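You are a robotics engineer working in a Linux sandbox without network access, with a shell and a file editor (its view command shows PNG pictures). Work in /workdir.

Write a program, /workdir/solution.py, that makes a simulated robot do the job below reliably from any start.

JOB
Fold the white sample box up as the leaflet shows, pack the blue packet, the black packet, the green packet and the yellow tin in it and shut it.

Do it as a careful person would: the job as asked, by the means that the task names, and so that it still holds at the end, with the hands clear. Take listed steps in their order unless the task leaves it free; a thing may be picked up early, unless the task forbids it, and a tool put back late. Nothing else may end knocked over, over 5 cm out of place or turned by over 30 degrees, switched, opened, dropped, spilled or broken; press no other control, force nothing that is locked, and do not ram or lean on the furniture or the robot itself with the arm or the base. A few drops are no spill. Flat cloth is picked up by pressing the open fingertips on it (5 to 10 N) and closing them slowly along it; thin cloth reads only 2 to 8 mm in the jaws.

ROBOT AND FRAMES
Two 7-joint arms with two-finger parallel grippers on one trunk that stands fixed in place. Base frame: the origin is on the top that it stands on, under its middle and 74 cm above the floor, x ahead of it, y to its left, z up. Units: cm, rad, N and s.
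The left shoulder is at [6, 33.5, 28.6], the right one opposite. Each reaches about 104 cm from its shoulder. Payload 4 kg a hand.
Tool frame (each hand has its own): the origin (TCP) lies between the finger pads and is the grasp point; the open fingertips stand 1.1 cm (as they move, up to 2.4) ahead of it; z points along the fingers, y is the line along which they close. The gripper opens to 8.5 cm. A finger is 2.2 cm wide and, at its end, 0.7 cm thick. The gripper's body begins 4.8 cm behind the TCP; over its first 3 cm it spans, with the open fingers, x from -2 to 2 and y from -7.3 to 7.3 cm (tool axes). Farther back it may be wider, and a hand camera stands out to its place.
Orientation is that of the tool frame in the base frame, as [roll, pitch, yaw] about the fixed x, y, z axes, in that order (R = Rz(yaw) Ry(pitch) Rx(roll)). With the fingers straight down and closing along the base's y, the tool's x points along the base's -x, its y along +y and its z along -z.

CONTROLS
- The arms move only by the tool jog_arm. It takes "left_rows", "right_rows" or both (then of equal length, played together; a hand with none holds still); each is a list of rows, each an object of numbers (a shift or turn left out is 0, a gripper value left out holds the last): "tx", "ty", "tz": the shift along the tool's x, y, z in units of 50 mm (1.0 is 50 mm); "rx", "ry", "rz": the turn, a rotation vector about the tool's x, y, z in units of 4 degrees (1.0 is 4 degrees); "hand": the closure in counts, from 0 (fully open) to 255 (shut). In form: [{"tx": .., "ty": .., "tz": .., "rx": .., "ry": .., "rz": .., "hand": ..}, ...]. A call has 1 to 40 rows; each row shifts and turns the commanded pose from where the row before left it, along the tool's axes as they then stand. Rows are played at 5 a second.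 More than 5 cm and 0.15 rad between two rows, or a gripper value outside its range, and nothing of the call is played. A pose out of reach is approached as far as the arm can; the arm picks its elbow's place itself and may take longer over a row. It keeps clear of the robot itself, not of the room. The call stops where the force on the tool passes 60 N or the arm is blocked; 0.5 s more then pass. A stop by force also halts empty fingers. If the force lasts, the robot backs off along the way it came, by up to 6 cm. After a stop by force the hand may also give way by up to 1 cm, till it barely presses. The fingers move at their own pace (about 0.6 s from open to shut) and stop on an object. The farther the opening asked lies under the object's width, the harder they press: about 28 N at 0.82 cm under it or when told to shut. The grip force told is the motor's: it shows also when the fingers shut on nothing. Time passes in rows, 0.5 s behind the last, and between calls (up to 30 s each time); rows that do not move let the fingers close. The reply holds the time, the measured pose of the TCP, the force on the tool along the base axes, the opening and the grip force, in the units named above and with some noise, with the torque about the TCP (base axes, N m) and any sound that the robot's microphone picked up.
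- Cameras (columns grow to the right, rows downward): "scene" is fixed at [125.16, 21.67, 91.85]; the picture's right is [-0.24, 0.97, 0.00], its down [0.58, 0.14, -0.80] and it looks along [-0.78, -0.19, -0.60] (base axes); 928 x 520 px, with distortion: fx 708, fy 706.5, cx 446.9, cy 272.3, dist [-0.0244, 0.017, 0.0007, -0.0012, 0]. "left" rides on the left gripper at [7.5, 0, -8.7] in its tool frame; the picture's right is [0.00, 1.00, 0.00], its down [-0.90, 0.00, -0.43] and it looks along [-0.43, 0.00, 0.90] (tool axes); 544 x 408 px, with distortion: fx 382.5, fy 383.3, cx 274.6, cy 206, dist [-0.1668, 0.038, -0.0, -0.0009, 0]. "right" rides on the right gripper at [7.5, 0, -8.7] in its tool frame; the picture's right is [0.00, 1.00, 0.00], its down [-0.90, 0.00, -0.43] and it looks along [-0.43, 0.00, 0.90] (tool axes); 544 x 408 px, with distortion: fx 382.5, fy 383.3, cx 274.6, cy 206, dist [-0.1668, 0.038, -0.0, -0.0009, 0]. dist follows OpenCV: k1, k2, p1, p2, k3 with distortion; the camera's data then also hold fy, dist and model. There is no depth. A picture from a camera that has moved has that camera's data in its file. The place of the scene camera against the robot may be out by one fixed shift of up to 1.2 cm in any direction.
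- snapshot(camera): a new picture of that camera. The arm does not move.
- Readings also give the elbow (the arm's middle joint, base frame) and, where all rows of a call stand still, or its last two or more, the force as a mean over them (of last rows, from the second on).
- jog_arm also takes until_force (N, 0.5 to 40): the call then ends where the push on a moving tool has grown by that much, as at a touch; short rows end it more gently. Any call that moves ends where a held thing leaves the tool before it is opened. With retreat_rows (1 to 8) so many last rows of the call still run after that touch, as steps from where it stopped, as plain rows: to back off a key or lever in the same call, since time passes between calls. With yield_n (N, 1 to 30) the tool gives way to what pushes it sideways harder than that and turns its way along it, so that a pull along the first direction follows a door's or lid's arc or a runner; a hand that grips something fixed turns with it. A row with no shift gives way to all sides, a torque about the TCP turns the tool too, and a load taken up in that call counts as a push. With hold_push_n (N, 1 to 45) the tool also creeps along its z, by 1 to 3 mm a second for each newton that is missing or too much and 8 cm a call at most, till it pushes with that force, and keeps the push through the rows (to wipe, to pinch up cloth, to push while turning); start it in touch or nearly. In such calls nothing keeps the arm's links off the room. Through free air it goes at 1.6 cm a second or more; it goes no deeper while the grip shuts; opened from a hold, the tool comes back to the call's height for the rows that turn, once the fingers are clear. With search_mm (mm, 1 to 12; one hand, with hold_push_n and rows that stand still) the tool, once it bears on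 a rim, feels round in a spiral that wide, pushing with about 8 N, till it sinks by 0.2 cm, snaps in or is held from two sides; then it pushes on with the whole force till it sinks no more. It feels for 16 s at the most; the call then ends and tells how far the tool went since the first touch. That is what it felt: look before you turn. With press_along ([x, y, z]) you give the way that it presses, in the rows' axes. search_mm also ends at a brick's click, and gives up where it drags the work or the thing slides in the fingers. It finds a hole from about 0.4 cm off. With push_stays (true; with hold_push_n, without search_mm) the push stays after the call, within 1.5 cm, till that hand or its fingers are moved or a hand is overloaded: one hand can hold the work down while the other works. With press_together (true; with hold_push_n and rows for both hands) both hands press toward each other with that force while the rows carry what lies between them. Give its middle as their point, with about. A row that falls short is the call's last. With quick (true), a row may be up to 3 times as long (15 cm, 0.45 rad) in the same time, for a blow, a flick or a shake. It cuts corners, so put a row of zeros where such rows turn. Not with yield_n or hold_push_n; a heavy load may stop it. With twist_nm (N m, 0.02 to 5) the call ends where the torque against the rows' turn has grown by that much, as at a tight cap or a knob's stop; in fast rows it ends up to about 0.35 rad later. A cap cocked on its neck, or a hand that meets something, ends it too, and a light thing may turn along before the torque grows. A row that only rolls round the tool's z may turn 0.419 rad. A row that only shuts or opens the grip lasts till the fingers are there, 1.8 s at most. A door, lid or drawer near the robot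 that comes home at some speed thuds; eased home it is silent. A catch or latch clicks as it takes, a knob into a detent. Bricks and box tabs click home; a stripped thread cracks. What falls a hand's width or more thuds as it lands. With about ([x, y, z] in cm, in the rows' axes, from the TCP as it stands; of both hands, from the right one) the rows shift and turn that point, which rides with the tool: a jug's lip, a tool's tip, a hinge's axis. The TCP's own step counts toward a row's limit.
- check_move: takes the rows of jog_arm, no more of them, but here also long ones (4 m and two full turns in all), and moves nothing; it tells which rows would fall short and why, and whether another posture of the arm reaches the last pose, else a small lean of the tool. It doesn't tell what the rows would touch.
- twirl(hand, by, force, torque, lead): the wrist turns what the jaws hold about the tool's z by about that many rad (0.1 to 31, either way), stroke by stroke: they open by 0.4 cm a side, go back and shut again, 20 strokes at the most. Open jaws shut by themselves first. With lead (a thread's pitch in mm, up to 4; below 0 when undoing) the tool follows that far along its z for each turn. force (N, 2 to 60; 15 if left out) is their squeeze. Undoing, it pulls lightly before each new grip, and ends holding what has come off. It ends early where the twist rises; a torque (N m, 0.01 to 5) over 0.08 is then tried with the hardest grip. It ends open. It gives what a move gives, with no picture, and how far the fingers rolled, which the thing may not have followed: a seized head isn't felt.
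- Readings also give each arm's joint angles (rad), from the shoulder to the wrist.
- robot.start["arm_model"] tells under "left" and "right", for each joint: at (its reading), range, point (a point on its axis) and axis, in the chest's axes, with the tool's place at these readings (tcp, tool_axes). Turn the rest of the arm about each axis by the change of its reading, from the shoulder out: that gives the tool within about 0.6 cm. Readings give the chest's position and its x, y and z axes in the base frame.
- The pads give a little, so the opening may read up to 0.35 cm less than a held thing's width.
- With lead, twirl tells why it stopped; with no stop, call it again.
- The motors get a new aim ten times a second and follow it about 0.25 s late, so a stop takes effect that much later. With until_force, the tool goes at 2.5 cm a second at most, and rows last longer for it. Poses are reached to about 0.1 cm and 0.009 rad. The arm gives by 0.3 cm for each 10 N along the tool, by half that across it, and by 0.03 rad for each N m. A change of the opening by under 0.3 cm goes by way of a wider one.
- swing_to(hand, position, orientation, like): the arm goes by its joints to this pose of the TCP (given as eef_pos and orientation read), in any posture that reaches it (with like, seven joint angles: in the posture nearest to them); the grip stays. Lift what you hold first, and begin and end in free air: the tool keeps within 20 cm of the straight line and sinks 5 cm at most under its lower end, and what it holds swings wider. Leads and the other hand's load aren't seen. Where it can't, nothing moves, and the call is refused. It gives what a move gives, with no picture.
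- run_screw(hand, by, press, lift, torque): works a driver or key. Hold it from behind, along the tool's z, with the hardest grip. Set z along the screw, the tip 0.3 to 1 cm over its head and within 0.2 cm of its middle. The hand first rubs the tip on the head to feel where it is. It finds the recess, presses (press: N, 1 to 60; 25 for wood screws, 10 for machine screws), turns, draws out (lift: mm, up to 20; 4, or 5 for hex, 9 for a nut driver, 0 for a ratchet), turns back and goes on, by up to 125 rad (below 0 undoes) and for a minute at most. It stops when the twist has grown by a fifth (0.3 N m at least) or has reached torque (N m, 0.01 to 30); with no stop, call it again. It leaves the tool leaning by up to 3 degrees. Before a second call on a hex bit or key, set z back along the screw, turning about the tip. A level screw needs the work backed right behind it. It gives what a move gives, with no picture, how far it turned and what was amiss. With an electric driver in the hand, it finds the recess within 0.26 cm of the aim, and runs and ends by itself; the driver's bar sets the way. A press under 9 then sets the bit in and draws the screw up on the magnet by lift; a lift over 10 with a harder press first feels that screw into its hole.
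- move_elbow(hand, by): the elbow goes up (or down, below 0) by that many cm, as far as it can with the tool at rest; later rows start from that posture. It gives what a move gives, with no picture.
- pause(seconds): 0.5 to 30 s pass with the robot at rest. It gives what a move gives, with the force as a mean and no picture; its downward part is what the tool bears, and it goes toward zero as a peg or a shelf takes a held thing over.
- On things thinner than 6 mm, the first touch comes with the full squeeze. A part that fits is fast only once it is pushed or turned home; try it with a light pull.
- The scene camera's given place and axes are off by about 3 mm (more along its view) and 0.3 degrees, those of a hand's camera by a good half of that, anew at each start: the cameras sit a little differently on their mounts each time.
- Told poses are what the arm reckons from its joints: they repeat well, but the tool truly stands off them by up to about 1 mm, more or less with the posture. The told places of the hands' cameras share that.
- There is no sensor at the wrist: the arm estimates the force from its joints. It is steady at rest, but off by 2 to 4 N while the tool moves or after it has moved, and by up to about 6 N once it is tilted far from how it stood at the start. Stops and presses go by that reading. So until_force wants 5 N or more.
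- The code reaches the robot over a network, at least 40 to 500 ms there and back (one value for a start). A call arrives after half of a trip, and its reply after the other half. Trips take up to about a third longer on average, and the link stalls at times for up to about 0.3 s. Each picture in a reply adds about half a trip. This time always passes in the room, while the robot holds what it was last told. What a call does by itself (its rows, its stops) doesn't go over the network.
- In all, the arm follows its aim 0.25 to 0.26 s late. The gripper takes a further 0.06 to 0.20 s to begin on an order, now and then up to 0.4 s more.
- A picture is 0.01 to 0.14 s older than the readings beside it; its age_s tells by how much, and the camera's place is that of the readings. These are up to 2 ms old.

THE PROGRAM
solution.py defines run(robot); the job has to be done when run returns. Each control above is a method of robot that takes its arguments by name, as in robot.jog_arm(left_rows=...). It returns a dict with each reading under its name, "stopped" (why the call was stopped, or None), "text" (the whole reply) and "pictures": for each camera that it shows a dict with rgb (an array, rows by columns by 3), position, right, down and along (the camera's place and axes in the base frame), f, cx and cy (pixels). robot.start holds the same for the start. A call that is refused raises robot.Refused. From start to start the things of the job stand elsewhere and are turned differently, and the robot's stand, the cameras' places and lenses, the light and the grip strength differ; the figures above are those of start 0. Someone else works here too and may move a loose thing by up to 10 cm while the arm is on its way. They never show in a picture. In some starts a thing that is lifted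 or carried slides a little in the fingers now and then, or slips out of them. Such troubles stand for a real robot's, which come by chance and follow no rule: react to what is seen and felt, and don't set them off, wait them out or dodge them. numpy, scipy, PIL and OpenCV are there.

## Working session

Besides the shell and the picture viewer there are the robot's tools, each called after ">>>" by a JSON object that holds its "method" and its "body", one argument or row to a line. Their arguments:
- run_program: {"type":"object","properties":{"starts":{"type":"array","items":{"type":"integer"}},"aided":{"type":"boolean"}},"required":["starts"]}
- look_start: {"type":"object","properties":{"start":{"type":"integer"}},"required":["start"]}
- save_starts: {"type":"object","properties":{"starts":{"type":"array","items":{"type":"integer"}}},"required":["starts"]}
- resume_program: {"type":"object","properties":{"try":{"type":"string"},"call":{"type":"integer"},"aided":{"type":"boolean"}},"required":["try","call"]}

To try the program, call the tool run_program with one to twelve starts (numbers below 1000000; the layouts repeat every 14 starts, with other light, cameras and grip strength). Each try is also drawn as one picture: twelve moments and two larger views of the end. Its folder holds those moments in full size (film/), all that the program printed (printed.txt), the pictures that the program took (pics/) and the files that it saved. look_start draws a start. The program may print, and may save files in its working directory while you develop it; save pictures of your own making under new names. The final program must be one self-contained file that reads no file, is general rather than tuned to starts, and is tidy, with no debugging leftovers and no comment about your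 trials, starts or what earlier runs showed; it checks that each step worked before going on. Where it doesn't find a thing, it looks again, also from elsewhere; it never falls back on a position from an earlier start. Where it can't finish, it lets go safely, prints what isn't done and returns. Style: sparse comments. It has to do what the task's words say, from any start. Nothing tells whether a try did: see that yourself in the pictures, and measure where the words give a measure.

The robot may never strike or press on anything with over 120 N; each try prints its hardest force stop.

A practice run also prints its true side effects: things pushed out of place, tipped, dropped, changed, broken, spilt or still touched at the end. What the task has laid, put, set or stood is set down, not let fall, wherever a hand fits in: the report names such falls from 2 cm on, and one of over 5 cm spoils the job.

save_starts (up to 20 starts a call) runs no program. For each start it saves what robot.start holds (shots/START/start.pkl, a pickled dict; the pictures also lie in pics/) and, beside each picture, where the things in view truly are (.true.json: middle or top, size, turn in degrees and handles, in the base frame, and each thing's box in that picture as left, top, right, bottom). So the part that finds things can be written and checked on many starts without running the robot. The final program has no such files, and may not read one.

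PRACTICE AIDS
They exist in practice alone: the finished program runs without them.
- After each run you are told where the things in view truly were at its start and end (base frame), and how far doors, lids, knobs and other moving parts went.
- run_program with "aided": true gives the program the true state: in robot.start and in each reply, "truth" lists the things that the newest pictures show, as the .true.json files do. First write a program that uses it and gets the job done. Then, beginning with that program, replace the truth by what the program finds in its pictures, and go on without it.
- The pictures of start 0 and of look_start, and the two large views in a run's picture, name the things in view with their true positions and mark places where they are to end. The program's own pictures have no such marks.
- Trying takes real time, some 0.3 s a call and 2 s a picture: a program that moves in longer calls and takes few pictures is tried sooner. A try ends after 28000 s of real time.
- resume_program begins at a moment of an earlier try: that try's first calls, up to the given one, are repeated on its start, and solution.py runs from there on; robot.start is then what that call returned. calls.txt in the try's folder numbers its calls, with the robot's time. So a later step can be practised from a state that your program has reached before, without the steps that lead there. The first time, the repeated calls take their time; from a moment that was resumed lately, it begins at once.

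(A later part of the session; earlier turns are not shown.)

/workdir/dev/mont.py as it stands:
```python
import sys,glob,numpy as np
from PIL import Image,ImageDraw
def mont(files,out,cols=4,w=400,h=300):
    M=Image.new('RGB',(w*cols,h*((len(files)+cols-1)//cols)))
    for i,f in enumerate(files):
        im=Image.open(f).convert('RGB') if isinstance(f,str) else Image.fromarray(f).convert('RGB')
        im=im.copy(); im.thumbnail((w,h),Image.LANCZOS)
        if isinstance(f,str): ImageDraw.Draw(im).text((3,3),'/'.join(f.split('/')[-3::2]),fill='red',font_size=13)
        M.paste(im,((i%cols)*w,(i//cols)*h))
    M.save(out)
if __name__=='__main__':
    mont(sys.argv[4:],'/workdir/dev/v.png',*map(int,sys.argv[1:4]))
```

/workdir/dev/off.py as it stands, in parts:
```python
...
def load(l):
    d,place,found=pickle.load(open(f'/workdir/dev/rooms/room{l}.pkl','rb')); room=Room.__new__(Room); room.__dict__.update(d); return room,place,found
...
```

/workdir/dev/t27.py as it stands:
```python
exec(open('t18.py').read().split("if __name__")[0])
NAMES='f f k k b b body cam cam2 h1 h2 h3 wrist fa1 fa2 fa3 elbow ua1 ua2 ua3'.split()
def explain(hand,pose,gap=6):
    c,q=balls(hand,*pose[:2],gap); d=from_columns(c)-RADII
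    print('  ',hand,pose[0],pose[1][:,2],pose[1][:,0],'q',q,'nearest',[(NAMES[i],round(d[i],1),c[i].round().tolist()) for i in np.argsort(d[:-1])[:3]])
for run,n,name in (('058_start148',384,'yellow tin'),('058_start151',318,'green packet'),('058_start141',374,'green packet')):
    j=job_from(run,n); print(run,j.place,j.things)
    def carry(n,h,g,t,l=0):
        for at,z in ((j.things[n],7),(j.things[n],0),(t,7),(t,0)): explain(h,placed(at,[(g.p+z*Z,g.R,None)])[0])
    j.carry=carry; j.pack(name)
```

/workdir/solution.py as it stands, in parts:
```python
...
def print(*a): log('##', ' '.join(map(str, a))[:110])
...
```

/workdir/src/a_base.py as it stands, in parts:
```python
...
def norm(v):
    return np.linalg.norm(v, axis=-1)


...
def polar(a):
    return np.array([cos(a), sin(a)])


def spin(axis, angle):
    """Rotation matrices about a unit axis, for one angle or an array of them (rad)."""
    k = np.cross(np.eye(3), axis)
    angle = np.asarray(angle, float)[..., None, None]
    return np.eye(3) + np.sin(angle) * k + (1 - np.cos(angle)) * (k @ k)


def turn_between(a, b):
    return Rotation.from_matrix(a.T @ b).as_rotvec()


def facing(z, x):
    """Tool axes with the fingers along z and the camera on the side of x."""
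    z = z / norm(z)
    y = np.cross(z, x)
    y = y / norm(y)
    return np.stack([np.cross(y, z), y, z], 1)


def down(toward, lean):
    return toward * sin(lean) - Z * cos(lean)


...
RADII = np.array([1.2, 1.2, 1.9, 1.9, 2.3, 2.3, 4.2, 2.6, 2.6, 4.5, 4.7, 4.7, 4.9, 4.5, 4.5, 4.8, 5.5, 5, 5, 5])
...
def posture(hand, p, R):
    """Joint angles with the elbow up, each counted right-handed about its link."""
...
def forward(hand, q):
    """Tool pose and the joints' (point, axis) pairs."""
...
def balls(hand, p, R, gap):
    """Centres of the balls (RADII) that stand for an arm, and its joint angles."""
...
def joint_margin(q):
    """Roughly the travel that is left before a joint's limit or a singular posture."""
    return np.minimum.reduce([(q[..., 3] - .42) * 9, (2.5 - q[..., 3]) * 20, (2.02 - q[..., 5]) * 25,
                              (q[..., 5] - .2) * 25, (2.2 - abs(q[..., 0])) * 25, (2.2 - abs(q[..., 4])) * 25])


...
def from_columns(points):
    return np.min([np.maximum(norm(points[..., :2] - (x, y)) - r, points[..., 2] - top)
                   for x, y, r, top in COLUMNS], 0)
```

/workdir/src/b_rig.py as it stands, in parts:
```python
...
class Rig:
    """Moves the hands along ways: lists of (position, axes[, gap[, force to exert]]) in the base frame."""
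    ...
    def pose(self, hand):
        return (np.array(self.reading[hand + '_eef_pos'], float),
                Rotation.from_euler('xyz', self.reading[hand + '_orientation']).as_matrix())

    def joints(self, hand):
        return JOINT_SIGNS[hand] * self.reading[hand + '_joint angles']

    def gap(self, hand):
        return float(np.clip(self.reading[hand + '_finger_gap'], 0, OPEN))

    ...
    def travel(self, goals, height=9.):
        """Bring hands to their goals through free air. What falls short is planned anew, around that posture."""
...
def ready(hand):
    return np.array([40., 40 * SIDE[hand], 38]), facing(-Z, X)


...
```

View /workdir/start0/pics/000_scene.png

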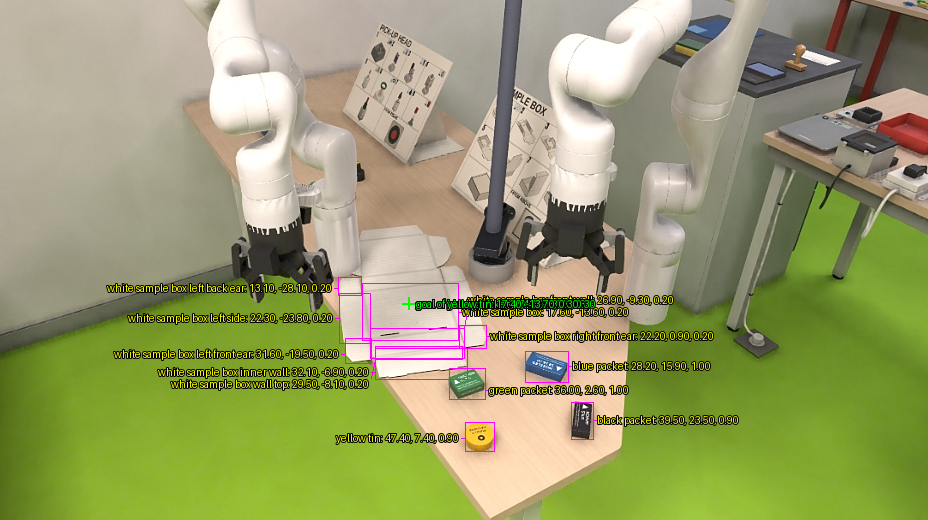

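```bash
cd /workdir/dev; cat off.py; python3 t27.py; ls ../runs/058_start151 | head -30; ls ../runs | tail -12
```

```text
for f in 'a_base b_rig c_model d_vision e_steps f_plan'.split(): exec(open(f'/workdir/src/{f}.py').read())
import pickle,time,sys
from mont import mont
np.set_printoptions(precision=2,suppress=True,linewidth=170)
def load(l):
    d,place,found=pickle.load(open(f'/workdir/dev/rooms/room{l}.pkl','rb')); room=Room.__new__(Room); room.__dict__.update(d); return room,place,found
def draw(room,boxes=(),things={},label='',k=4,dots=()):
    H=(room.solid*(room.LEVELS+2)).max(-1)
    im=np.where(room.top[...,None],[200,170,140],[60,120,40]).astype(np.uint8)
    im[H>0]=cv2.applyColorMap((H*8).astype(np.uint8),cv2.COLORMAP_JET)[...,::-1][H>0]; im[from_columns(GROUND)<0]=0
    im=cv2.resize(im,None,fx=k,fy=k,interpolation=0)
    px=lambda p:np.round((p[...,:2]-GRID_ORIGIN+.5)[...,::-1]*k).astype(np.int32)
    for n,p in things.items(): cv2.fillConvexPoly(im,cv2.convexHull(px(solid(n,p))),{'bl':(0,0,0) if 'ack ' in n else (0,0,255),'gr':(0,200,0),'ye':(255,255,0)}[n[:2]])
    cols=[(255,255,255),(255,0,255),(255,0,0),(0,255,255),(255,128,0),(0,0,128),(128,0,0),(0,80,0)]
    for i,(place,ang) in enumerate(boxes):
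        for mid,_ in panels(ang).values(): cv2.polylines(im,[px(to_base(place,mid))],True,cols[i%8],1)
    for d in dots: cv2.circle(im,tuple(int(c) for c in px(np.array(d))),3,(255,0,0),-1)
    im=np.ascontiguousarray(im[::-1,::-1][20*k:,20*k:-20*k]); cv2.putText(im,str(label),(5,25),0,.9,(255,255,0),2); return im
def state(run,n):
    d=pickle.load(open('/workdir/runs/%s/state%03d.pkl'%(run,n),'rb')); room=Room.__new__(Room); room.__dict__.update(d['room']); d['room']=room; return d
def look(run,n,room=None):
    raws,place,angles,loose,truth,whites=pickle.load(open('/workdir/runs/%s/look%03d.pkl'%(run,n),'rb'))
    vs=[]
    for raw in raws:
        v=View(*raw,room); v.balance(*whites[v.camera]); p=raw[1]
        K=lambda fx,fy:np.array([[fx,0,p['cx']],[0,fy,p['cy']],[0,0,1]])
        v.rgb=cv2.undistort(np.asarray(p['rgb']),K(p['f'],p.get('fy',p['f'])),np.array(p.get('dist',[0]*5),float),None,K(v.f,v.f)); vs.append(v)
    return vs,place,angles,truth
def wire(v,place,angles,im=None,col=(255,0,0)):
    im=v.rgb.copy() if im is None else im
    for mid,_ in panels(angles).values(): cv2.polylines(im,[np.round(v.project(to_base(place,mid))).astype(np.int32)],True,col,1)
    return im
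def show(ims,name='v.png'):
    h=max(i.shape[0] for i in ims); cv2.imwrite('/workdir/dev/'+name,np.hstack([np.pad(i,((0,h-i.shape[0]),(0,0),(0,0))) for i in ims])[...,::-1])
import json
def picview(run,name,whites,room=None,gap=OPEN):
    p=json.load(open('/workdir/runs/%s/pics/%s.json'%(run,name))); p['rgb']=cv2.imread('/workdir/runs/%s/pics/%s.png'%(run,name))[...,::-1].copy(); h=name.split('_')[1]
    r,dn,al=(np.array(p[k]) for k in('right','down','along')); x=-.903*dn-.43*al; z=-.43*dn+.903*al; R=np.stack([x,r,z],1); t=np.array(p['position'])-R@(7.5,0,-8.7)
    v=View(h,p,{h:balls(h,t,R,gap)[0]},room); v.balance(*whites[h]); K=lambda fx,fy:np.array([[fx,0,p['cx']],[0,fy,p['cy']],[0,0,1]])
    v.rgb=cv2.undistort(p['rgb'],K(p['f'],p['fy']),np.array(p['dist'],float),None,K(v.f,v.f)); return v
058_start148 [ 35.84  12.88 300.94] {'yellow tin': array([14., 26., 30.])}
   right [14.  26.   9.6] [ 0.  0. -1.] [ 0.5  -0.87  0.  ] q [1.44 0.88 0.   1.19 0.   1.08 2.48] nearest [('h1', np.float64(0.8), [14.0, 26.0, 24.0]), ('h2', np.float64(1.1), [14.0, 26.0, 29.0]), ('h3', np.float64(1.1), [14.0, 26.0, 35.0])]
   right [14.  26.   2.6] [ 0.  0. -1.] [ 0.5  -0.87  0.  ] q [1.44 0.97 0.   1.24 0.   0.93 2.48] nearest [('h1', np.float64(0.8), [14.0, 26.0, 17.0]), ('wrist', np.float64(0.9), [14.0, 26.0, 34.0]), ('h2', np.float64(1.1), [14.0, 26.0, 22.0])]
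   right [38.42 17.34  9.6 ] [ 0.  0. -1.] [-0.86 -0.51  0.  ] q [ 1.    0.88  0.    1.18  0.    1.08 -2.68] nearest [('ua2', np.float64(8.0), [16.0, -18.0, 44.0]), ('ua1', np.float64(15.2), [20.0, -12.0, 49.0]), ('elbow', np.float64(16.3), [23.0, -6.0, 55.0])]
   right [38.42 17.34  2.6 ] [ 0.  0. -1.] [-0.86 -0.51  0.  ] q [ 1.    0.98  0.    1.22  0.    0.94 -2.68] nearest [('ua2', np.float64(9.4), [17.0, -17.0, 42.0]), ('ua1', np.float64(15.7), [21.0, -11.0, 47.0]), ('elbow', np.float64(17.1), [25.0, -4.0, 52.0])]
058_start151 [ 13.86 -19.82 328.24] {'green packet': array([ 1. , 24.4,  1.5]), 'yellow tin': array([17.8, 22.9,  0. ])}
   right [-0.57 24.36  9.71] [ 0.71  0.02 -0.71] [0.71 0.02 0.71] q [ 2.03  1.09  0.    1.04 -0.7   1.45  2.25] nearest [('f', np.float64(2.2), [-0.0, 28.0, 9.0]), ('elbow', np.float64(2.6), [-11.0, -0.0, 48.0]), ('ua1', np.float64(2.7), [-7.0, -7.0, 44.0])]
   right [-0.57 24.36  2.71] [ 0.71  0.02 -0.71] [0.71 0.02 0.71] q [ 2.03  1.2   0.    1.04 -0.71  1.37  2.32] nearest [('f', np.float64(2.2), [-0.0, 28.0, 2.0]), ('ua1', np.float64(2.3), [-8.0, -6.0, 41.0]), ('k', np.float64(3.2), [-3.0, 28.0, 5.0])]
   right [28.79 18.64  9.71] [-0.35  0.61 -0.71] [-0.35  0.61  0.71] q [ 0.78  0.8   0.    1.77  1.24  0.81 -2.32] nearest [('ua2', np.float64(6.7), [18.0, -22.0, 45.0]), ('ua1', np.float64(13.3), [23.0, -17.0, 51.0]), ('f', np.float64(19.1), [26.0, 17.0, 9.0])]
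   right [28.79 18.64  2.71] [-0.35  0.61 -0.71] [-0.35  0.61  0.71] q [ 0.78  0.95  0.    1.76  1.38  0.77 -2.52] nearest [('ua2', np.float64(8.9), [20.0, -20.0, 42.0]), ('ua1', np.float64(16.5), [25.0, -15.0, 48.0]), ('f', np.float64(19.1), [26.0, 17.0, 2.0])]
058_start141 [ 22.54 -17.     1.16] {'green packet': array([  9.4,  28.7, 199.5]), 'yellow tin': array([16.95, 29.35,  0.  ])}
   right [ 9.97 27.86  9.71] [-0.28  0.41 -0.87] [ 0.49 -0.71 -0.5 ] q [1.31 0.75 0.   1.64 0.82 0.55 1.62] nearest [('f', np.float64(0.9), [7.0, 26.0, 9.0]), ('f', np.float64(0.9), [12.0, 30.0, 9.0]), ('body', np.float64(2.0), [13.0, 24.0, 18.0])]
   right [ 9.97 27.86  2.71] [-0.28  0.41 -0.87] [ 0.49 -0.71 -0.5 ] q [1.31 0.88 0.   1.66 1.04 0.45 1.36] nearest [('f', np.float64(0.9), [7.0, 26.0, 2.0]), ('f', np.float64(0.9), [12.0, 30.0, 2.0]), ('body', np.float64(2.0), [13.0, 24.0, 11.0])]
   right [ 20.98 -38.26   9.71] [-0.48  0.13 -0.87] [ 0.84 -0.22 -0.5 ] q [-0.28  0.49 -0.    2.28 -0.01  0.9  -0.01] nearest [('f', np.float64(9.2), [21.0, -35.0, 9.0]), ('f', np.float64(9.5), [20.0, -41.0, 9.0]), ('ua2', np.float64(10.4), [17.0, -37.0, 49.0])]
   right [ 20.98 -38.26   2.71] [-0.48  0.13 -0.87] [ 0.84 -0.22 -0.5 ] q [-0.28  0.7  -0.    2.31 -0.02  0.65 -0.  ] nearest [('ua2', np.float64(7.6), [21.0, -38.0, 47.0]), ('f', np.float64(9.2), [21.0, -35.0, 2.0]), ('f', np.float64(9.5), [20.0, -41.0, 2.0])]
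calls.txt
film
film.png
log.txt
look025.pkl
look049.pkl
look058.pkl
look079.pkl
look095.pkl
look112.pkl
look130.pkl
look140.pkl
look158.pkl
look171.pkl
look189.pkl
look216.pkl
look225.pkl
look253.pkl
look273.pkl
look294.pkl
look306.pkl
look318.pkl
look327.pkl
look334.pkl
look341.pkl
look348.pkl
pics
printed.txt
solution.py
state029.pkl
054_start117
055_start117
056_start117
057_start117
058_start140
058_start141
058_start144
058_start145
058_start148
058_start150
058_start151
058_start152
```

```bash
cd /workdir; cat src/a_base.py src/b_rig.py > solution.py; cat >> solution.py <<'EOF'

import pickle, re
np.set_printoptions(precision=2, suppress=True, linewidth=170)
def run(robot):
    g = Rig(robot); out = []; rnd = np.random.default_rng(0); shown = 0
    def rows(hand, poses):
        p, R = g.pose(hand); rr = []
        for q, Q in poses:
            rr.append(dict(zip(('tx','ty','tz','rx','ry','rz'), np.r_[R.T @ (q - p) / 5, np.degrees(turn_between(R, Q)) / 4].tolist()))); p, R = q, Q
        return rr
    for left in (ready('left'), (np.array([30, 66., 38]), facing(-Z, np.array([.5, .8, 0])))):
      g.travel({'left': left, 'right': (np.array([35., -5, 30]), facing(-Z, X))}, 30)
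      for hand, centre in (('right', (6, 33.5)), ('right', (0, 0)), ('right', (6, -33.5))):
        if left[0][1] > 60 and centre[1] < 1: continue
        for k in range(60):
            az = rnd.uniform(-100, -10) if centre[1] > 1 else rnd.uniform(-90, 80) if centre[1] == 0 else rnd.uniform(-90, 90)
            o = np.r_[polar(az), 0]; z = rnd.choice([2.6, 6, 10]); yaw = rnd.uniform(0, 360); lean = rnd.choice([0, 0, 15, 30, 45])
            R = facing(down(-spin(Z, np.radians(rnd.uniform(-60, 60))) @ o, lean), np.r_[polar(yaw), 0])
            far = (np.r_[centre, z] + (20 if centre[1] > -1 else 32) * o, R); near = (np.r_[centre, z] + 4 * o, R)
            q = posture(hand, *far)
            if joint_margin(q) < 1 or abs(q[6]) > 2.8: continue
            q0 = g.joints(hand); mids = [forward(hand, q0 + (q - q0) * u)[:2] for u in (.2, .4, .6, .8)]
            try: r = robot.check_move(**{hand + '_rows': rows(hand, mids + [far, near])})
            except robot.Refused as e: r = {'text': 'REFUSED ' + str(e)}
            out.append((hand, centre, far, near, r['text'], g.joints('left'), g.gap(hand)))
            if shown < 4: shown += 1; print(r['text'][:500])
    pickle.dump(out, open('probe.pkl', 'wb'))
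EOF
```

```text
(no output)
```

>>> {"method": "run_program", "body": {
  "starts": [2],
  "aided": true
}}

```text
start 2: the program ran to its end; ended at 51 s after 190 calls; force stops 0; side effects: none; picture: runs/059_start2/film.png
truly, at the start (base frame, cm): white sample box middle [53.2, 14.3, 0.2], turned -175.0 degrees; blue packet middle [46.5, 48.9, 1.0], turned 28.0 degrees; white sample box inside top [53.2, 14.1, 0.3], turned -175.0 degrees; black packet middle [48.5, 38.6, 0.9], turned 121.0 degrees; green packet middle [58.2, 46.3, 1.0], turned 162.0 degrees; yellow tin middle [58.8, 56.2, 0.9], turned -67.0 degrees; leaflet middle [20.0, -5.5, 13.3], turned 94.0 degrees; white sample box right back ear middle [42.9, 3.2, 0.2], turned to 0.0 degrees (shut 90.0, open 0.0); white sample box right side middle [42.0, 13.4, 0.2], turned to -0.0 degrees (shut 90.0, open 0.0); white sample box right lid wing middle [44.7, -6.7, 0.2], turned to 0.0 degrees (shut 90.0, open 0.0); white sample box back wall middle [54.0, 4.1, 0.2], turned to -0.0 degrees (shut 90.0, open 0.0); white sample box right front ear middle [41.2, 23.6, 0.2], turned to -0.0 degrees (shut 90.0, open 0.0); white sample box lid middle [54.8, -5.6, 0.2], turned to -0.0 degrees (shut 90.0, open 0.0); white sample box front wall middle [52.3, 24.5, 0.2], turned to -0.0 degrees (shut 90.0, open 0.0); white sample box lid flap middle [55.6, -14.8, 0.2], turned to 0.0 degrees (shut 90.0, open 0.0); white sample box wall top middle [52.1, 27.4, 0.2], turned to -0.0 degrees (shut 90.0, open 0.0)
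truly, at the end (base frame, cm): white sample box middle [53.2, 14.3, 0.2], turned -175.0 degrees; blue packet middle [46.5, 48.9, 1.0], turned 28.0 degrees; white sample box inside top [53.2, 14.1, 0.3], turned -175.0 degrees; black packet middle [48.5, 38.6, 0.9], turned 121.0 degrees; green packet middle [58.2, 46.3, 1.0], turned 162.0 degrees; yellow tin middle [58.8, 56.2, 0.9], turned -67.0 degrees; leaflet middle [20.0, -5.5, 13.3], turned 94.0 degrees; white sample box right lid wing middle [44.7, -6.7, 0.2], turned to 0.0 degrees (shut 90.0, open 0.0); white sample box right back ear middle [42.9, 3.2, 0.2], turned to 0.0 degrees (shut 90.0, open 0.0); white sample box right side middle [42.0, 13.4, 0.2], turned to -0.0 degrees (shut 90.0, open 0.0); white sample box lid middle [54.8, -5.6, 0.2], turned to -0.0 degrees (shut 90.0, open 0.0); white sample box back wall middle [54.0, 4.1, 0.2], turned to -0.0 degrees (shut 90.0, open 0.0); white sample box lid flap middle [55.6, -14.8, 0.2], turned to 0.0 degrees (shut 90.0, open 0.0); white sample box right front ear middle [41.2, 23.6, 0.2], turned to -0.0 degrees (shut 90.0, open 0.0); red suction cup middle [43.0, -34.0, 0.9], turned -90.0 degrees; white sample box left lid wing middle [65.0, -5.0, 0.2], turned to -0.0 degrees (shut 90.0, open 0.0)
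truly, parts that move: white sample box right back ear turns from 90 (shut) to 0 (open) degrees: 0 at the start, 0 to 0 on the way, 0 at the end; white sample box right side turns from 90 (shut) to 0 (open) degrees: -0 at the start, -0 to -0 on the way, -0 at the end; white sample box right lid wing turns from 90 (shut) to 0 (open) degrees: 0 at the start, 0 to 0 on the way, 0 at the end; white sample box back wall turns from 90 (shut) to 0 (open) degrees: -0 at the start, -0 to -0 on the way, -0 at the end; white sample box right front ear turns from 90 (shut) to 0 (open) degrees: -0 at the start, -0 to -0 on the way, -0 at the end; white sample box lid turns from 90 (shut) to 0 (open) degrees: -0 at the start, -0 to -0 on the way, -0 at the end; white sample box front wall turns from 90 (shut) to 0 (open) degrees: -0 at the start, -0 to -0 on the way, -0 at the end; white sample box lid flap turns from 90 (shut) to 0 (open) degrees: 0 at the start, 0 to 0 on the way, 0 at the end
right hand would fall short: row 6 (row 6: the arm would meet the robot's body; short by 8.0 cm and 0.0 rad; no clear posture reaches the last pose from here)
right hand would fall short: row 6 (row 6: the arm would meet the robot's body; short by 5.8 cm and 0.0 rad; no clear posture reaches the last pose from here)
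right hand would fall short: row 6 (row 6: the arm would meet the robot's body; short by 7.1 cm and 0.0 rad; no clear posture reaches the last pose from here)
right hand would fall short: row 6 (row 6: the arm would meet the other arm; short by 6.7 cm and 0.0 rad; no clear posture reaches the last pose from here)
```

```bash
cd /workdir/dev; cat > t28.py <<'EOF'
exec(open('off.py').read()); import re
NAMES='f f k k b b body cam cam2 h1 h2 h3 wrist fa1 fa2 fa3 elbow ua1 ua2 ua3'.split()
D=pickle.load(open('../runs/059_start2/probe.pkl','rb')); out=[]
for hand,centre,far,near,text,ql,gap in D:
    m=re.findall(r'row (\d): ([^;]*); short by ([\d.]+) cm and ([\d.]+)',text)
    if len(m)!=1 or m[0][0]!='6': continue
    d=(far[0]-near[0])/norm(far[0]-near[0]); p=near[0]+d*float(m[0][2])
    c,q=balls(hand,p,near[1],gap); dd=(from_columns(c)-RADII)[:-1]; i=dd.argmin()
    out.append((centre,round(ql[0],1),dd[i],NAMES[i],c[i].round(1),m[0][1][-10:],m[0][3],round(np.degrees(np.arctan2(*(c[i,:2]-centre)[::-1])))))
for o in sorted(out,key=lambda o:(o[0],o[1],-o[2])): print(o[0],o[1],'%.1f'%o[2],*o[3:])
EOF
python3 t28.py
```

```text
(0, 0) 0.5 1.8 f [ 8.5 -0.2  5.3]  shoulder) 0.0 -1
(0, 0) 0.5 0.1 f [1.6 6.6 3.3] bot's body 0.0 76
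(0, 0) 0.5 -0.0 k [2.9 6.8 8.7] bot's body 0.0 67
(0, 0) 0.5 -0.1 k [4.4 5.8 7.7] bot's body 0.0 53
(0, 0) 0.5 -0.2 k [6.7 2.6 7.2] bot's body 0.0 22
(0, 0) 0.5 -0.3 f [ 5.8 -2.7  2.6] bot's body 0.0 -25
(0, 0) 0.5 -0.5 f [3.4 5.2 5.9] bot's body 0.0 57
(0, 0) 0.5 -0.6 f [4.2 4.5 0.6] bot's body 0.0 47
(0, 0) 0.5 -0.6 cam [ 7.4  0.3 15. ] bot's body 0.0 3
(0, 0) 0.5 -1.5 k [5.2 2.8 6.7] bot's body 0.0 28
(0, 0) 0.5 -1.7 k [ 5.2  2.3 10.1] bot's body 0.0 24
(0, 0) 0.5 -1.8 f [ 2.5 -4.2  9.3] bot's body 0.0 -59
(0, 0) 0.5 -1.9 h1 [ 6.6  4.  16.6] bot's body 0.0 31
(0, 0) 0.5 -1.9 h1 [ 6.8  3.4 16.6] bot's body 0.0 26
(0, 0) 0.5 -1.9 h1 [ 6.8  4.  16.6] bot's body 0.0 31
(0, 0) 0.5 -2.0 f [4.2 2.2 8.9] bot's body 0.0 28
(0, 0) 0.5 -2.0 f [4.1 2.3 9. ] bot's body 0.0 30
(0, 0) 0.5 -2.1 f [ 1.3  4.5 10.2] bot's body 0.0 74
(0, 0) 0.5 -2.1 f [ 0.6  4.6 10.2] bot's body 0.0 82
(0, 0) 0.5 -2.2 f [ 4.5  0.9 10.2] bot's body 0.0 12
(0, 0) 0.5 -2.3 f [ 3.5 -2.7 10.2] bot's body 0.0 -37
(0, 0) 0.5 -2.4 body [ 7.3  0.5 11.6] bot's body 0.0 4
(0, 0) 0.5 -2.4 cam [ 2.8  2.5 14.2] bot's body 0.0 42
(0, 0) 0.5 -2.5 f [ 4.1 -0.8 10.2] bot's body 0.0 -11
(0, 0) 0.5 -2.7 k [ 4.5 -1.3 10.1] bot's body 0.0 -16
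(0, 0) 0.5 -3.0 fa3 [ 4.   1.6 51.4] bot's body 0.0 21
(0, 0) 0.5 -3.1 fa2 [ 3.9 -0.5 47.6] bot's body 0.0 -7
(0, 0) 0.5 -3.2 body [ 5.6 -3.  15. ] bot's body 0.0 -28
(0, 0) 0.5 -3.4 cam [ 1.7 -0.4 21.4] bot's body 0.0 -14
(0, 0) 0.5 -3.5 fa2 [ 3.1 -1.5 52.8] bot's body 0.0 -25
(0, 0) 0.5 -3.7 cam [ 3.5  1.3 12.9] bot's body 0.0 21
(0, 0) 0.5 -4.0 fa1 [ 2.7  1.1 47.1] bot's body 0.0 22
(6, -33.5) 0.5 11.4 ua2 [ 13.1 -28.1  50.4]  shoulder) 0.0 38
(6, -33.5) 0.5 11.4 ua2 [ 10.8 -25.8  50.4]  shoulder) 0.0 58
(6, -33.5) 0.5 11.1 fa1 [ 13.5 -52.9  44.6]  shoulder) 0.0 -69
(6, -33.5) 0.5 10.0 k [  9.  -50.3  10.1]  shoulder) 0.0 -80
(6, -33.5) 0.5 9.9 ua2 [ 13.5 -42.8  48.9]  shoulder) 0.0 -51
(6, -33.5) 0.5 9.9 ua2 [ 17.9 -33.5  48.9]  shoulder) 0.0 0
(6, -33.5) 0.5 9.9 ua2 [ 15.5 -26.2  48.9]  shoulder) 0.0 38
(6, -33.5) 0.5 9.5 k [ 19.3 -43.6  10.1]  shoulder) 0.0 -37
(6, -33.5) 0.5 9.5 k [ 16.9 -20.9  14.1]  shoulder) 0.0 49
(6, -33.5) 0.5 9.5 k [ 13.4 -10.3  10.1]  shoulder) 0.0 72
(6, -33.5) 0.5 9.4 ua2 [ 15.8 -25.2  48.4]  shoulder) 0.0 40
(6, -33.5) 0.5 9.2 h1 [ 14.8 -50.2  24. ]  shoulder) 0.0 -62
(6, -33.5) 0.5 9.1 cam [  9.9 -49.9  16.3]  shoulder) 0.0 -77
(6, -33.5) 0.5 8.8 cam [14.6 -8.5 12.9]  shoulder) 0.0 71
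(6, -33.5) 0.5 8.5 k [ 13.4 -47.2  14.1]  shoulder) 0.0 -62
(6, -33.5) 0.5 8.4 body [ 21.  -23.8  14.7]  shoulder) 0.0 33
(6, -33.5) 0.5 8.4 k [  8.2 -13.5   7. ]  shoulder) 0.0 84
(6, -33.5) 0.5 7.8 cam [ 16.6 -44.9  20.3]  shoulder) 0.0 -47
(6, -33.5) 0.5 7.6 k [ 19.3 -27.2  11.3]  shoulder) 0.0 25
(6, -33.5) 0.5 6.9 k [ 12.  -46.1  14.1]  shoulder) 0.0 -64
(6, -33.5) 0.5 6.9 k [ 17.5 -41.4  14.1]  shoulder) 0.0 -34
(6, -33.5) 0.5 6.4 cam [  8.4 -11.8  12.9]  shoulder) 0.0 84
(6, -33.5) 0.5 6.3 cam [ 17.8 -25.8  20.3]  shoulder) 0.0 33
(6, -33.5) 0.5 5.9 cam [ 12.  -45.8  16.2]  shoulder) 0.0 -64
(6, -33.5) 0.5 5.8 k [ 17.1 -27.   10.9]  shoulder) 0.0 31
(6, -33.5) 0.5 5.6 k [  8.4 -46.    7.6]  shoulder) 0.0 -79
(6, -33.5) 0.5 5.5 k [ 15.6 -41.6  10.7]  shoulder) 0.0 -40
(6, -33.5) 0.5 5.3 cam [ 12.7 -22.3  14.3]  shoulder) 0.0 59
(6, -33.5) 0.5 5.1 k [ 17.7 -30.2   7.7]  shoulder) 0.0 16
(6, -33.5) 0.5 4.7 f [ 16.7 -36.5  10.7]  shoulder) 0.0 -16
(6, -33.5) 0.5 4.1 k [ 17.1 -34.6  11. ]  shoulder) 0.0 -5
(6, -33.5) 0.5 3.4 k [  5.6 -23.   15. ]  shoulder) 0.0 92
(6, -33.5) 0.5 3.1 f [  4.4 -24.1   8.9]  shoulder) 0.0 100
(6, -33.5) 0.5 3.0 k [ 15.7 -30.8  14.9]  shoulder) 0.0 15
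(6, -33.5) 0.5 3.0 k [ 11.9 -25.3  15.3]  shoulder) 0.0 54
(6, -33.5) 0.5 3.0 k [ 7.1 -7.6 14.1]  shoulder) 0.0 88
(6, -33.5) 0.5 2.8 f [ 10.8 -25.7   9.7]  shoulder) 0.0 59
(6, -33.5) 0.5 2.7 cam [ 12.1 -42.   21.1]  shoulder) 0.0 -54
(6, -33.5) 0.5 2.0 cam [ 13.  -40.4  13.7]  shoulder) 0.0 -45
(6, -33.5) 0.5 2.0 k [ 15.1 -34.3  15.1]  shoulder) 0.0 -5
(6, -33.5) 0.5 1.6 f [  5.9 -25.5  12.3]  shoulder) 0.0 91
(6, -33.5) 0.5 1.4 cam [ 14.6 -30.1  14.4]  shoulder) 0.0 22
(6, -33.5) 0.5 1.3 f [ 11.2 -27.8   8.4] bot's body 0.0 47
(6, -33.5) 0.5 1.2 f [ 13.6 -32.7   4.9] bot's body 0.0 6
(6, -33.5) 0.5 1.2 f [ 13.3 -35.6  11.5] bot's body 0.0 -16
(6, -33.5) 0.5 1.1 f [ 13.5 -33.2   9.3] bot's body 0.0 2
(6, -33.5) 0.5 1.1 f [ 11.6 -28.5   9.2] bot's body 0.0 42
(6, -33.5) 0.5 1.1 f [ 12.  -29.1  11.8]  shoulder) 0.0 36
(6, -33.5) 0.5 1.0 f [ 13.3 -34.5   9.2] bot's body 0.0 -8
(6, -33.5) 0.5 0.9 elbow [ 6.2 -6.3 60.7]  shoulder) 0.0 89
(6, -33.5) 0.5 0.8 f [  9.5 -39.8   5.8] bot's body 0.0 -61
(6, -33.5) 0.5 0.7 f [  5.4 -26.4   5.8] bot's body 0.0 95
(6, -33.5) 0.5 0.3 f [  2.5 -39.2   7.8]  shoulder) 0.0 -121
(6, 33.5) 0.5 2.1 k [11.7 26.3  6.7] bot's body 0.0 -51
(6, 33.5) 0.5 2.0 body [17.  30.5 11.3] bot's body 0.0 -15
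(6, 33.5) 0.5 1.8 h1 [12.4 23.9 16.6] bot's body 0.0 -56
(6, 33.5) 0.5 1.7 b [13.7 28.5  9.3]  other arm 0.0 -33
(6, 33.5) 0.5 1.6 elbow [ 9.4 -2.1 56.4] bot's body 0.0 -85
(6, 33.5) 0.5 1.5 cam [15.2 34.7 12.9] bot's body 0.0 8
(6, 33.5) 0.5 1.3 k [11.6 27.2 10. ]  other arm 0.0 -48
(6, 33.5) 0.5 1.2 f [12.3 29.3 12.8] bot's body 0.0 -33
(6, 33.5) 0.5 1.1 f [13.2 31.5  8.1] bot's body 0.0 -16
(6, 33.5) 0.5 1.1 f [11.  28.   9.1] bot's body 0.0 -48
(6, 33.5) 0.5 1.0 f [ 9.5 26.9  6.7] bot's body 0.0 -62
(6, 33.5) 0.5 1.0 k [14.  31.9 14.1] bot's body 0.0 -11
(6, 33.5) 0.5 1.0 cam [13.9 37.5 12.4] bot's body 0.0 27
(6, 33.5) 0.5 1.0 wrist [16.6 30.1 33.6]  other arm 0.0 -18
(6, 33.5) 0.5 1.0 wrist [16.6 30.4 33.6]  other arm 0.0 -16
(6, 33.5) 0.5 1.0 f [13.3 32.9  4.9] bot's body 0.0 -5
(6, 33.5) 0.5 0.9 k [11.8 28.   6.7] bot's body 0.0 -43
(6, 33.5) 0.5 0.9 k [ 9.  26.1 14.1] bot's body 0.0 -68
(6, 33.5) 0.5 0.9 k [11.5 27.7  7.6] bot's body 0.0 -46
(6, 33.5) 0.5 0.9 k [13.4 30.6 10.1] bot's body 0.0 -21
(6, 33.5) 0.5 0.9 f [ 8.4 26.6  7.9] bot's body 0.0 -71
(6, 33.5) 0.5 0.9 f [ 6.2 26.2  5.4] bot's body 0.0 -89
(6, 33.5) 0.5 0.9 k [12.1 28.4 10. ]  other arm 0.0 -40
(6, 33.5) 0.5 0.8 k [ 9.  26.1 15.2] bot's body 0.0 -68
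(6, 33.5) 0.5 0.8 f [10.9 28.2 12.1] bot's body 0.0 -47
(6, 33.5) 0.5 0.8 k [ 6.9 25.6 10.1] bot's body 0.0 -83
(6, 33.5) 0.5 0.8 h1 [16.2 31.  24. ] bot's body 0.0 -14
(6, 33.5) 0.5 0.8 f [13.1 34.7 11.3] bot's body 0.0 9
(6, 33.5) 0.5 0.7 f [10.3 27.8 12.3] bot's body 0.0 -53
(6, 33.5) 0.5 0.6 h1 [13.1 26.  24. ]  other arm 0.0 -47
(6, 33.5) 0.5 0.6 f [ 8.1 26.8  3.1] bot's body 0.0 -73
(6, 33.5) 0.5 0.6 f [ 9.8 27.7  5.1] bot's body 0.0 -57
(6, 33.5) 0.5 0.6 k [10.9 27.6  7.5] bot's body 0.0 -51
(6, 33.5) 0.5 0.5 elbow [ 7.9 -3.3 57.8]  other arm 0.0 -87
(6, 33.5) 0.5 0.5 cam [10.7 26.7 17.8]  other arm 0.0 -55
(6, 33.5) 0.5 0.5 f [ 4.9 26.7  5. ] bot's body 0.0 -99
(6, 33.5) 0.5 0.4 k [10.2 27.2  7.4] bot's body 0.0 -57
(6, 33.5) 0.5 0.4 cam [ 8.2 25.6 20.5]  other arm 0.0 -75
(6, 33.5) 0.5 0.4 cam [12.8 28.9 20.3] bot's body 0.0 -34
(6, 33.5) 0.5 0.4 k [ 7.6 26.2  8.8] bot's body 0.0 -78
(6, 33.5) 0.5 0.3 elbow [ 8.2 -0.8 55. ] bot's body 0.0 -86
(6, 33.5) 0.5 0.3 k [ 5.9 26.1 16.2] bot's body 0.0 -91
(6, 33.5) 0.5 -0.3 elbow [ 7.6 -0.9 55.1] bot's body 0.0 -87
(6, 33.5) 0.5 -0.7 fa3 [ 6.2  2.2 54.4] bot's body 0.0 -90
(6, 33.5) 0.5 -2.8 elbow [ 5.2 -0.6 54.8] bot's body 0.0 -91
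(6, 33.5) 0.5 -3.3 fa3 [-4.   0.8 52.8] bot's body 0.0 -107
(6, 33.5) 0.9 2.8 cam [12.3 24.9 20.3]  other arm 0.0 -53
(6, 33.5) 0.9 2.2 cam [16.  33.4 20.3]  other arm 0.0 0
(6, 33.5) 0.9 1.8 body [16.6 29.8 18.7] bot's body 0.0 -19
(6, 33.5) 0.9 1.7 h1 [13.  24.4 24. ] bot's body 0.0 -53
(6, 33.5) 0.9 1.7 wrist [14.5 25.4 33.6] bot's body 0.0 -44
(6, 33.5) 0.9 1.4 f [13.8 32.9  3.4] bot's body 0.0 -4
(6, 33.5) 0.9 1.4 k [10.9 26.5 13.9]  other arm 0.0 -55
(6, 33.5) 0.9 1.2 cam [14.6 36.2 12.9] bot's body 0.0 17
(6, 33.5) 0.9 1.2 h1 [15.5 28.  24. ] bot's body 0.0 -30
(6, 33.5) 0.9 1.2 k [12.5 28.5  6.7]  other arm 0.0 -38
(6, 33.5) 0.9 1.1 k [ 8.9 25.9 14.3] bot's body 0.0 -69
(6, 33.5) 0.9 1.0 k [12.4 28.4 10.1] bot's body 0.0 -39
(6, 33.5) 0.9 1.0 k [11.6 27.7 10.1] bot's body 0.0 -46
(6, 33.5) 0.9 1.0 k [10.5 26.7 14.1] bot's body 0.0 -56
(6, 33.5) 0.9 1.0 k [ 5.3 25.4 11.3] bot's body 0.0 -95
(6, 33.5) 0.9 0.9 f [11.7 28.9 12.4] bot's body 0.0 -39
(6, 33.5) 0.9 0.9 k [11.9 28.2 14.1] bot's body 0.0 -42
(6, 33.5) 0.9 0.9 k [13.6 31.   6.7] bot's body 0.0 -18
(6, 33.5) 0.9 0.8 f [ 7.2 26.3  5.6] bot's body 0.0 -81
(6, 33.5) 0.9 0.8 f [ 9.4 27.1  8.2] bot's body 0.0 -62
(6, 33.5) 0.9 0.8 f [ 5.4 26.4  5.1] bot's body 0.0 -95
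(6, 33.5) 0.9 0.8 k [11.9 28.3 10.1] bot's body 0.0 -41
(6, 33.5) 0.9 0.8 k [11.8 28.2 10.1] bot's body 0.0 -43
(6, 33.5) 0.9 0.7 cam [13.9 30.4 12.9] bot's body 0.0 -22
(6, 33.5) 0.9 0.7 f [12.5 30.6  8.3] bot's body 0.0 -24
(6, 33.5) 0.9 0.6 k [11.9 28.5 14.1] bot's body 0.0 -40
(6, 33.5) 0.9 0.6 elbow [ 8.6 -1.  55.2] bot's body 0.0 -86
(6, 33.5) 0.9 0.6 f [ 5.7 26.5  8.2] bot's body 0.0 -93
(6, 33.5) 0.9 0.6 k [11.7 28.3 14.1] bot's body 0.0 -42
(6, 33.5) 0.9 0.6 f [12.2 30.4 12.8] bot's body 0.0 -27
(6, 33.5) 0.9 0.5 k [11.8 28.6 11.3] bot's body 0.0 -40
(6, 33.5) 0.9 0.5 h1 [ 9.5 23.9 24. ]  other arm 0.0 -70
(6, 33.5) 0.9 0.5 k [ 8.1 26.2  7.9] bot's body 0.0 -74
(6, 33.5) 0.9 0.5 cam [14.1 31.8 20.3] bot's body 0.0 -12
(6, 33.5) 0.9 0.5 cam [12.1 27.8 14.4] bot's body 0.0 -43
(6, 33.5) 0.9 0.4 elbow [ 7.5 -3.8 58.4] bot's body 0.0 -88
(6, 33.5) 0.9 0.1 cam [ 9.5 26.5 14.4] bot's body 0.0 -64
(6, 33.5) 0.9 -0.1 elbow [ 7.2 -3.3 57.8]  other arm 0.0 -88
(6, 33.5) 0.9 -0.2 f [11.4 30.4  2.3] bot's body 0.0 -30
(6, 33.5) 0.9 -0.3 elbow [ 7.5 -1.9 56.3] bot's body 0.0 -88
(6, 33.5) 0.9 -0.3 fa3 [ 6.9 -0.9 54.2] bot's body 0.0 -88
(6, 33.5) 0.9 -1.1 elbow [ 6.1 -3.3 57.9] bot's body 0.0 -90
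(6, 33.5) 0.9 -1.2 elbow [ 6.5 -2.1 56.6] bot's body 0.0 -89
(6, 33.5) 0.9 -1.6 fa3 [ 5.7  0.5 53.4] bot's body 0.0 -91
(6, 33.5) 0.9 -5.0 fa2 [ 1.3  1.5 46.5] bot's body 0.0 -98
```

```bash
cd /workdir/runs/058_start152; sed -n '54,58p;456,462p' calls.txt | cut -c1-260; ls pics | sed -n '20,34p'; ls film
```

```text
54 147.1 s jog_arm
55 148.9 s jog_arm
56 153.7 s jog_arm
57 155.5 s pause
58 159.7 s jog_arm
456 1315.5 s snapshot
457 1316.7 s jog_arm
458 1320.5 s jog_arm
459 1322.2 s jog_arm
460 1330.8 s jog_arm
461 1333.5 s move_elbow
462 1337.4 s jog_arm
014_right.png
018_left.json
018_left.png
019_right.json
019_right.png
022_left.json
022_left.png
023_right.json
023_right.png
024_scene.json
024_scene.png
026_left.json
026_left.png
027_right.json
027_right.png
00_0s.png
01_34s.png
02_116s.png
03_164s.png
04_233s.png
05_393s.png
06_555s.png
07_865s.png
08_1013s.png
09_1188s.png
10_1478s.png
11_1647s.png
```

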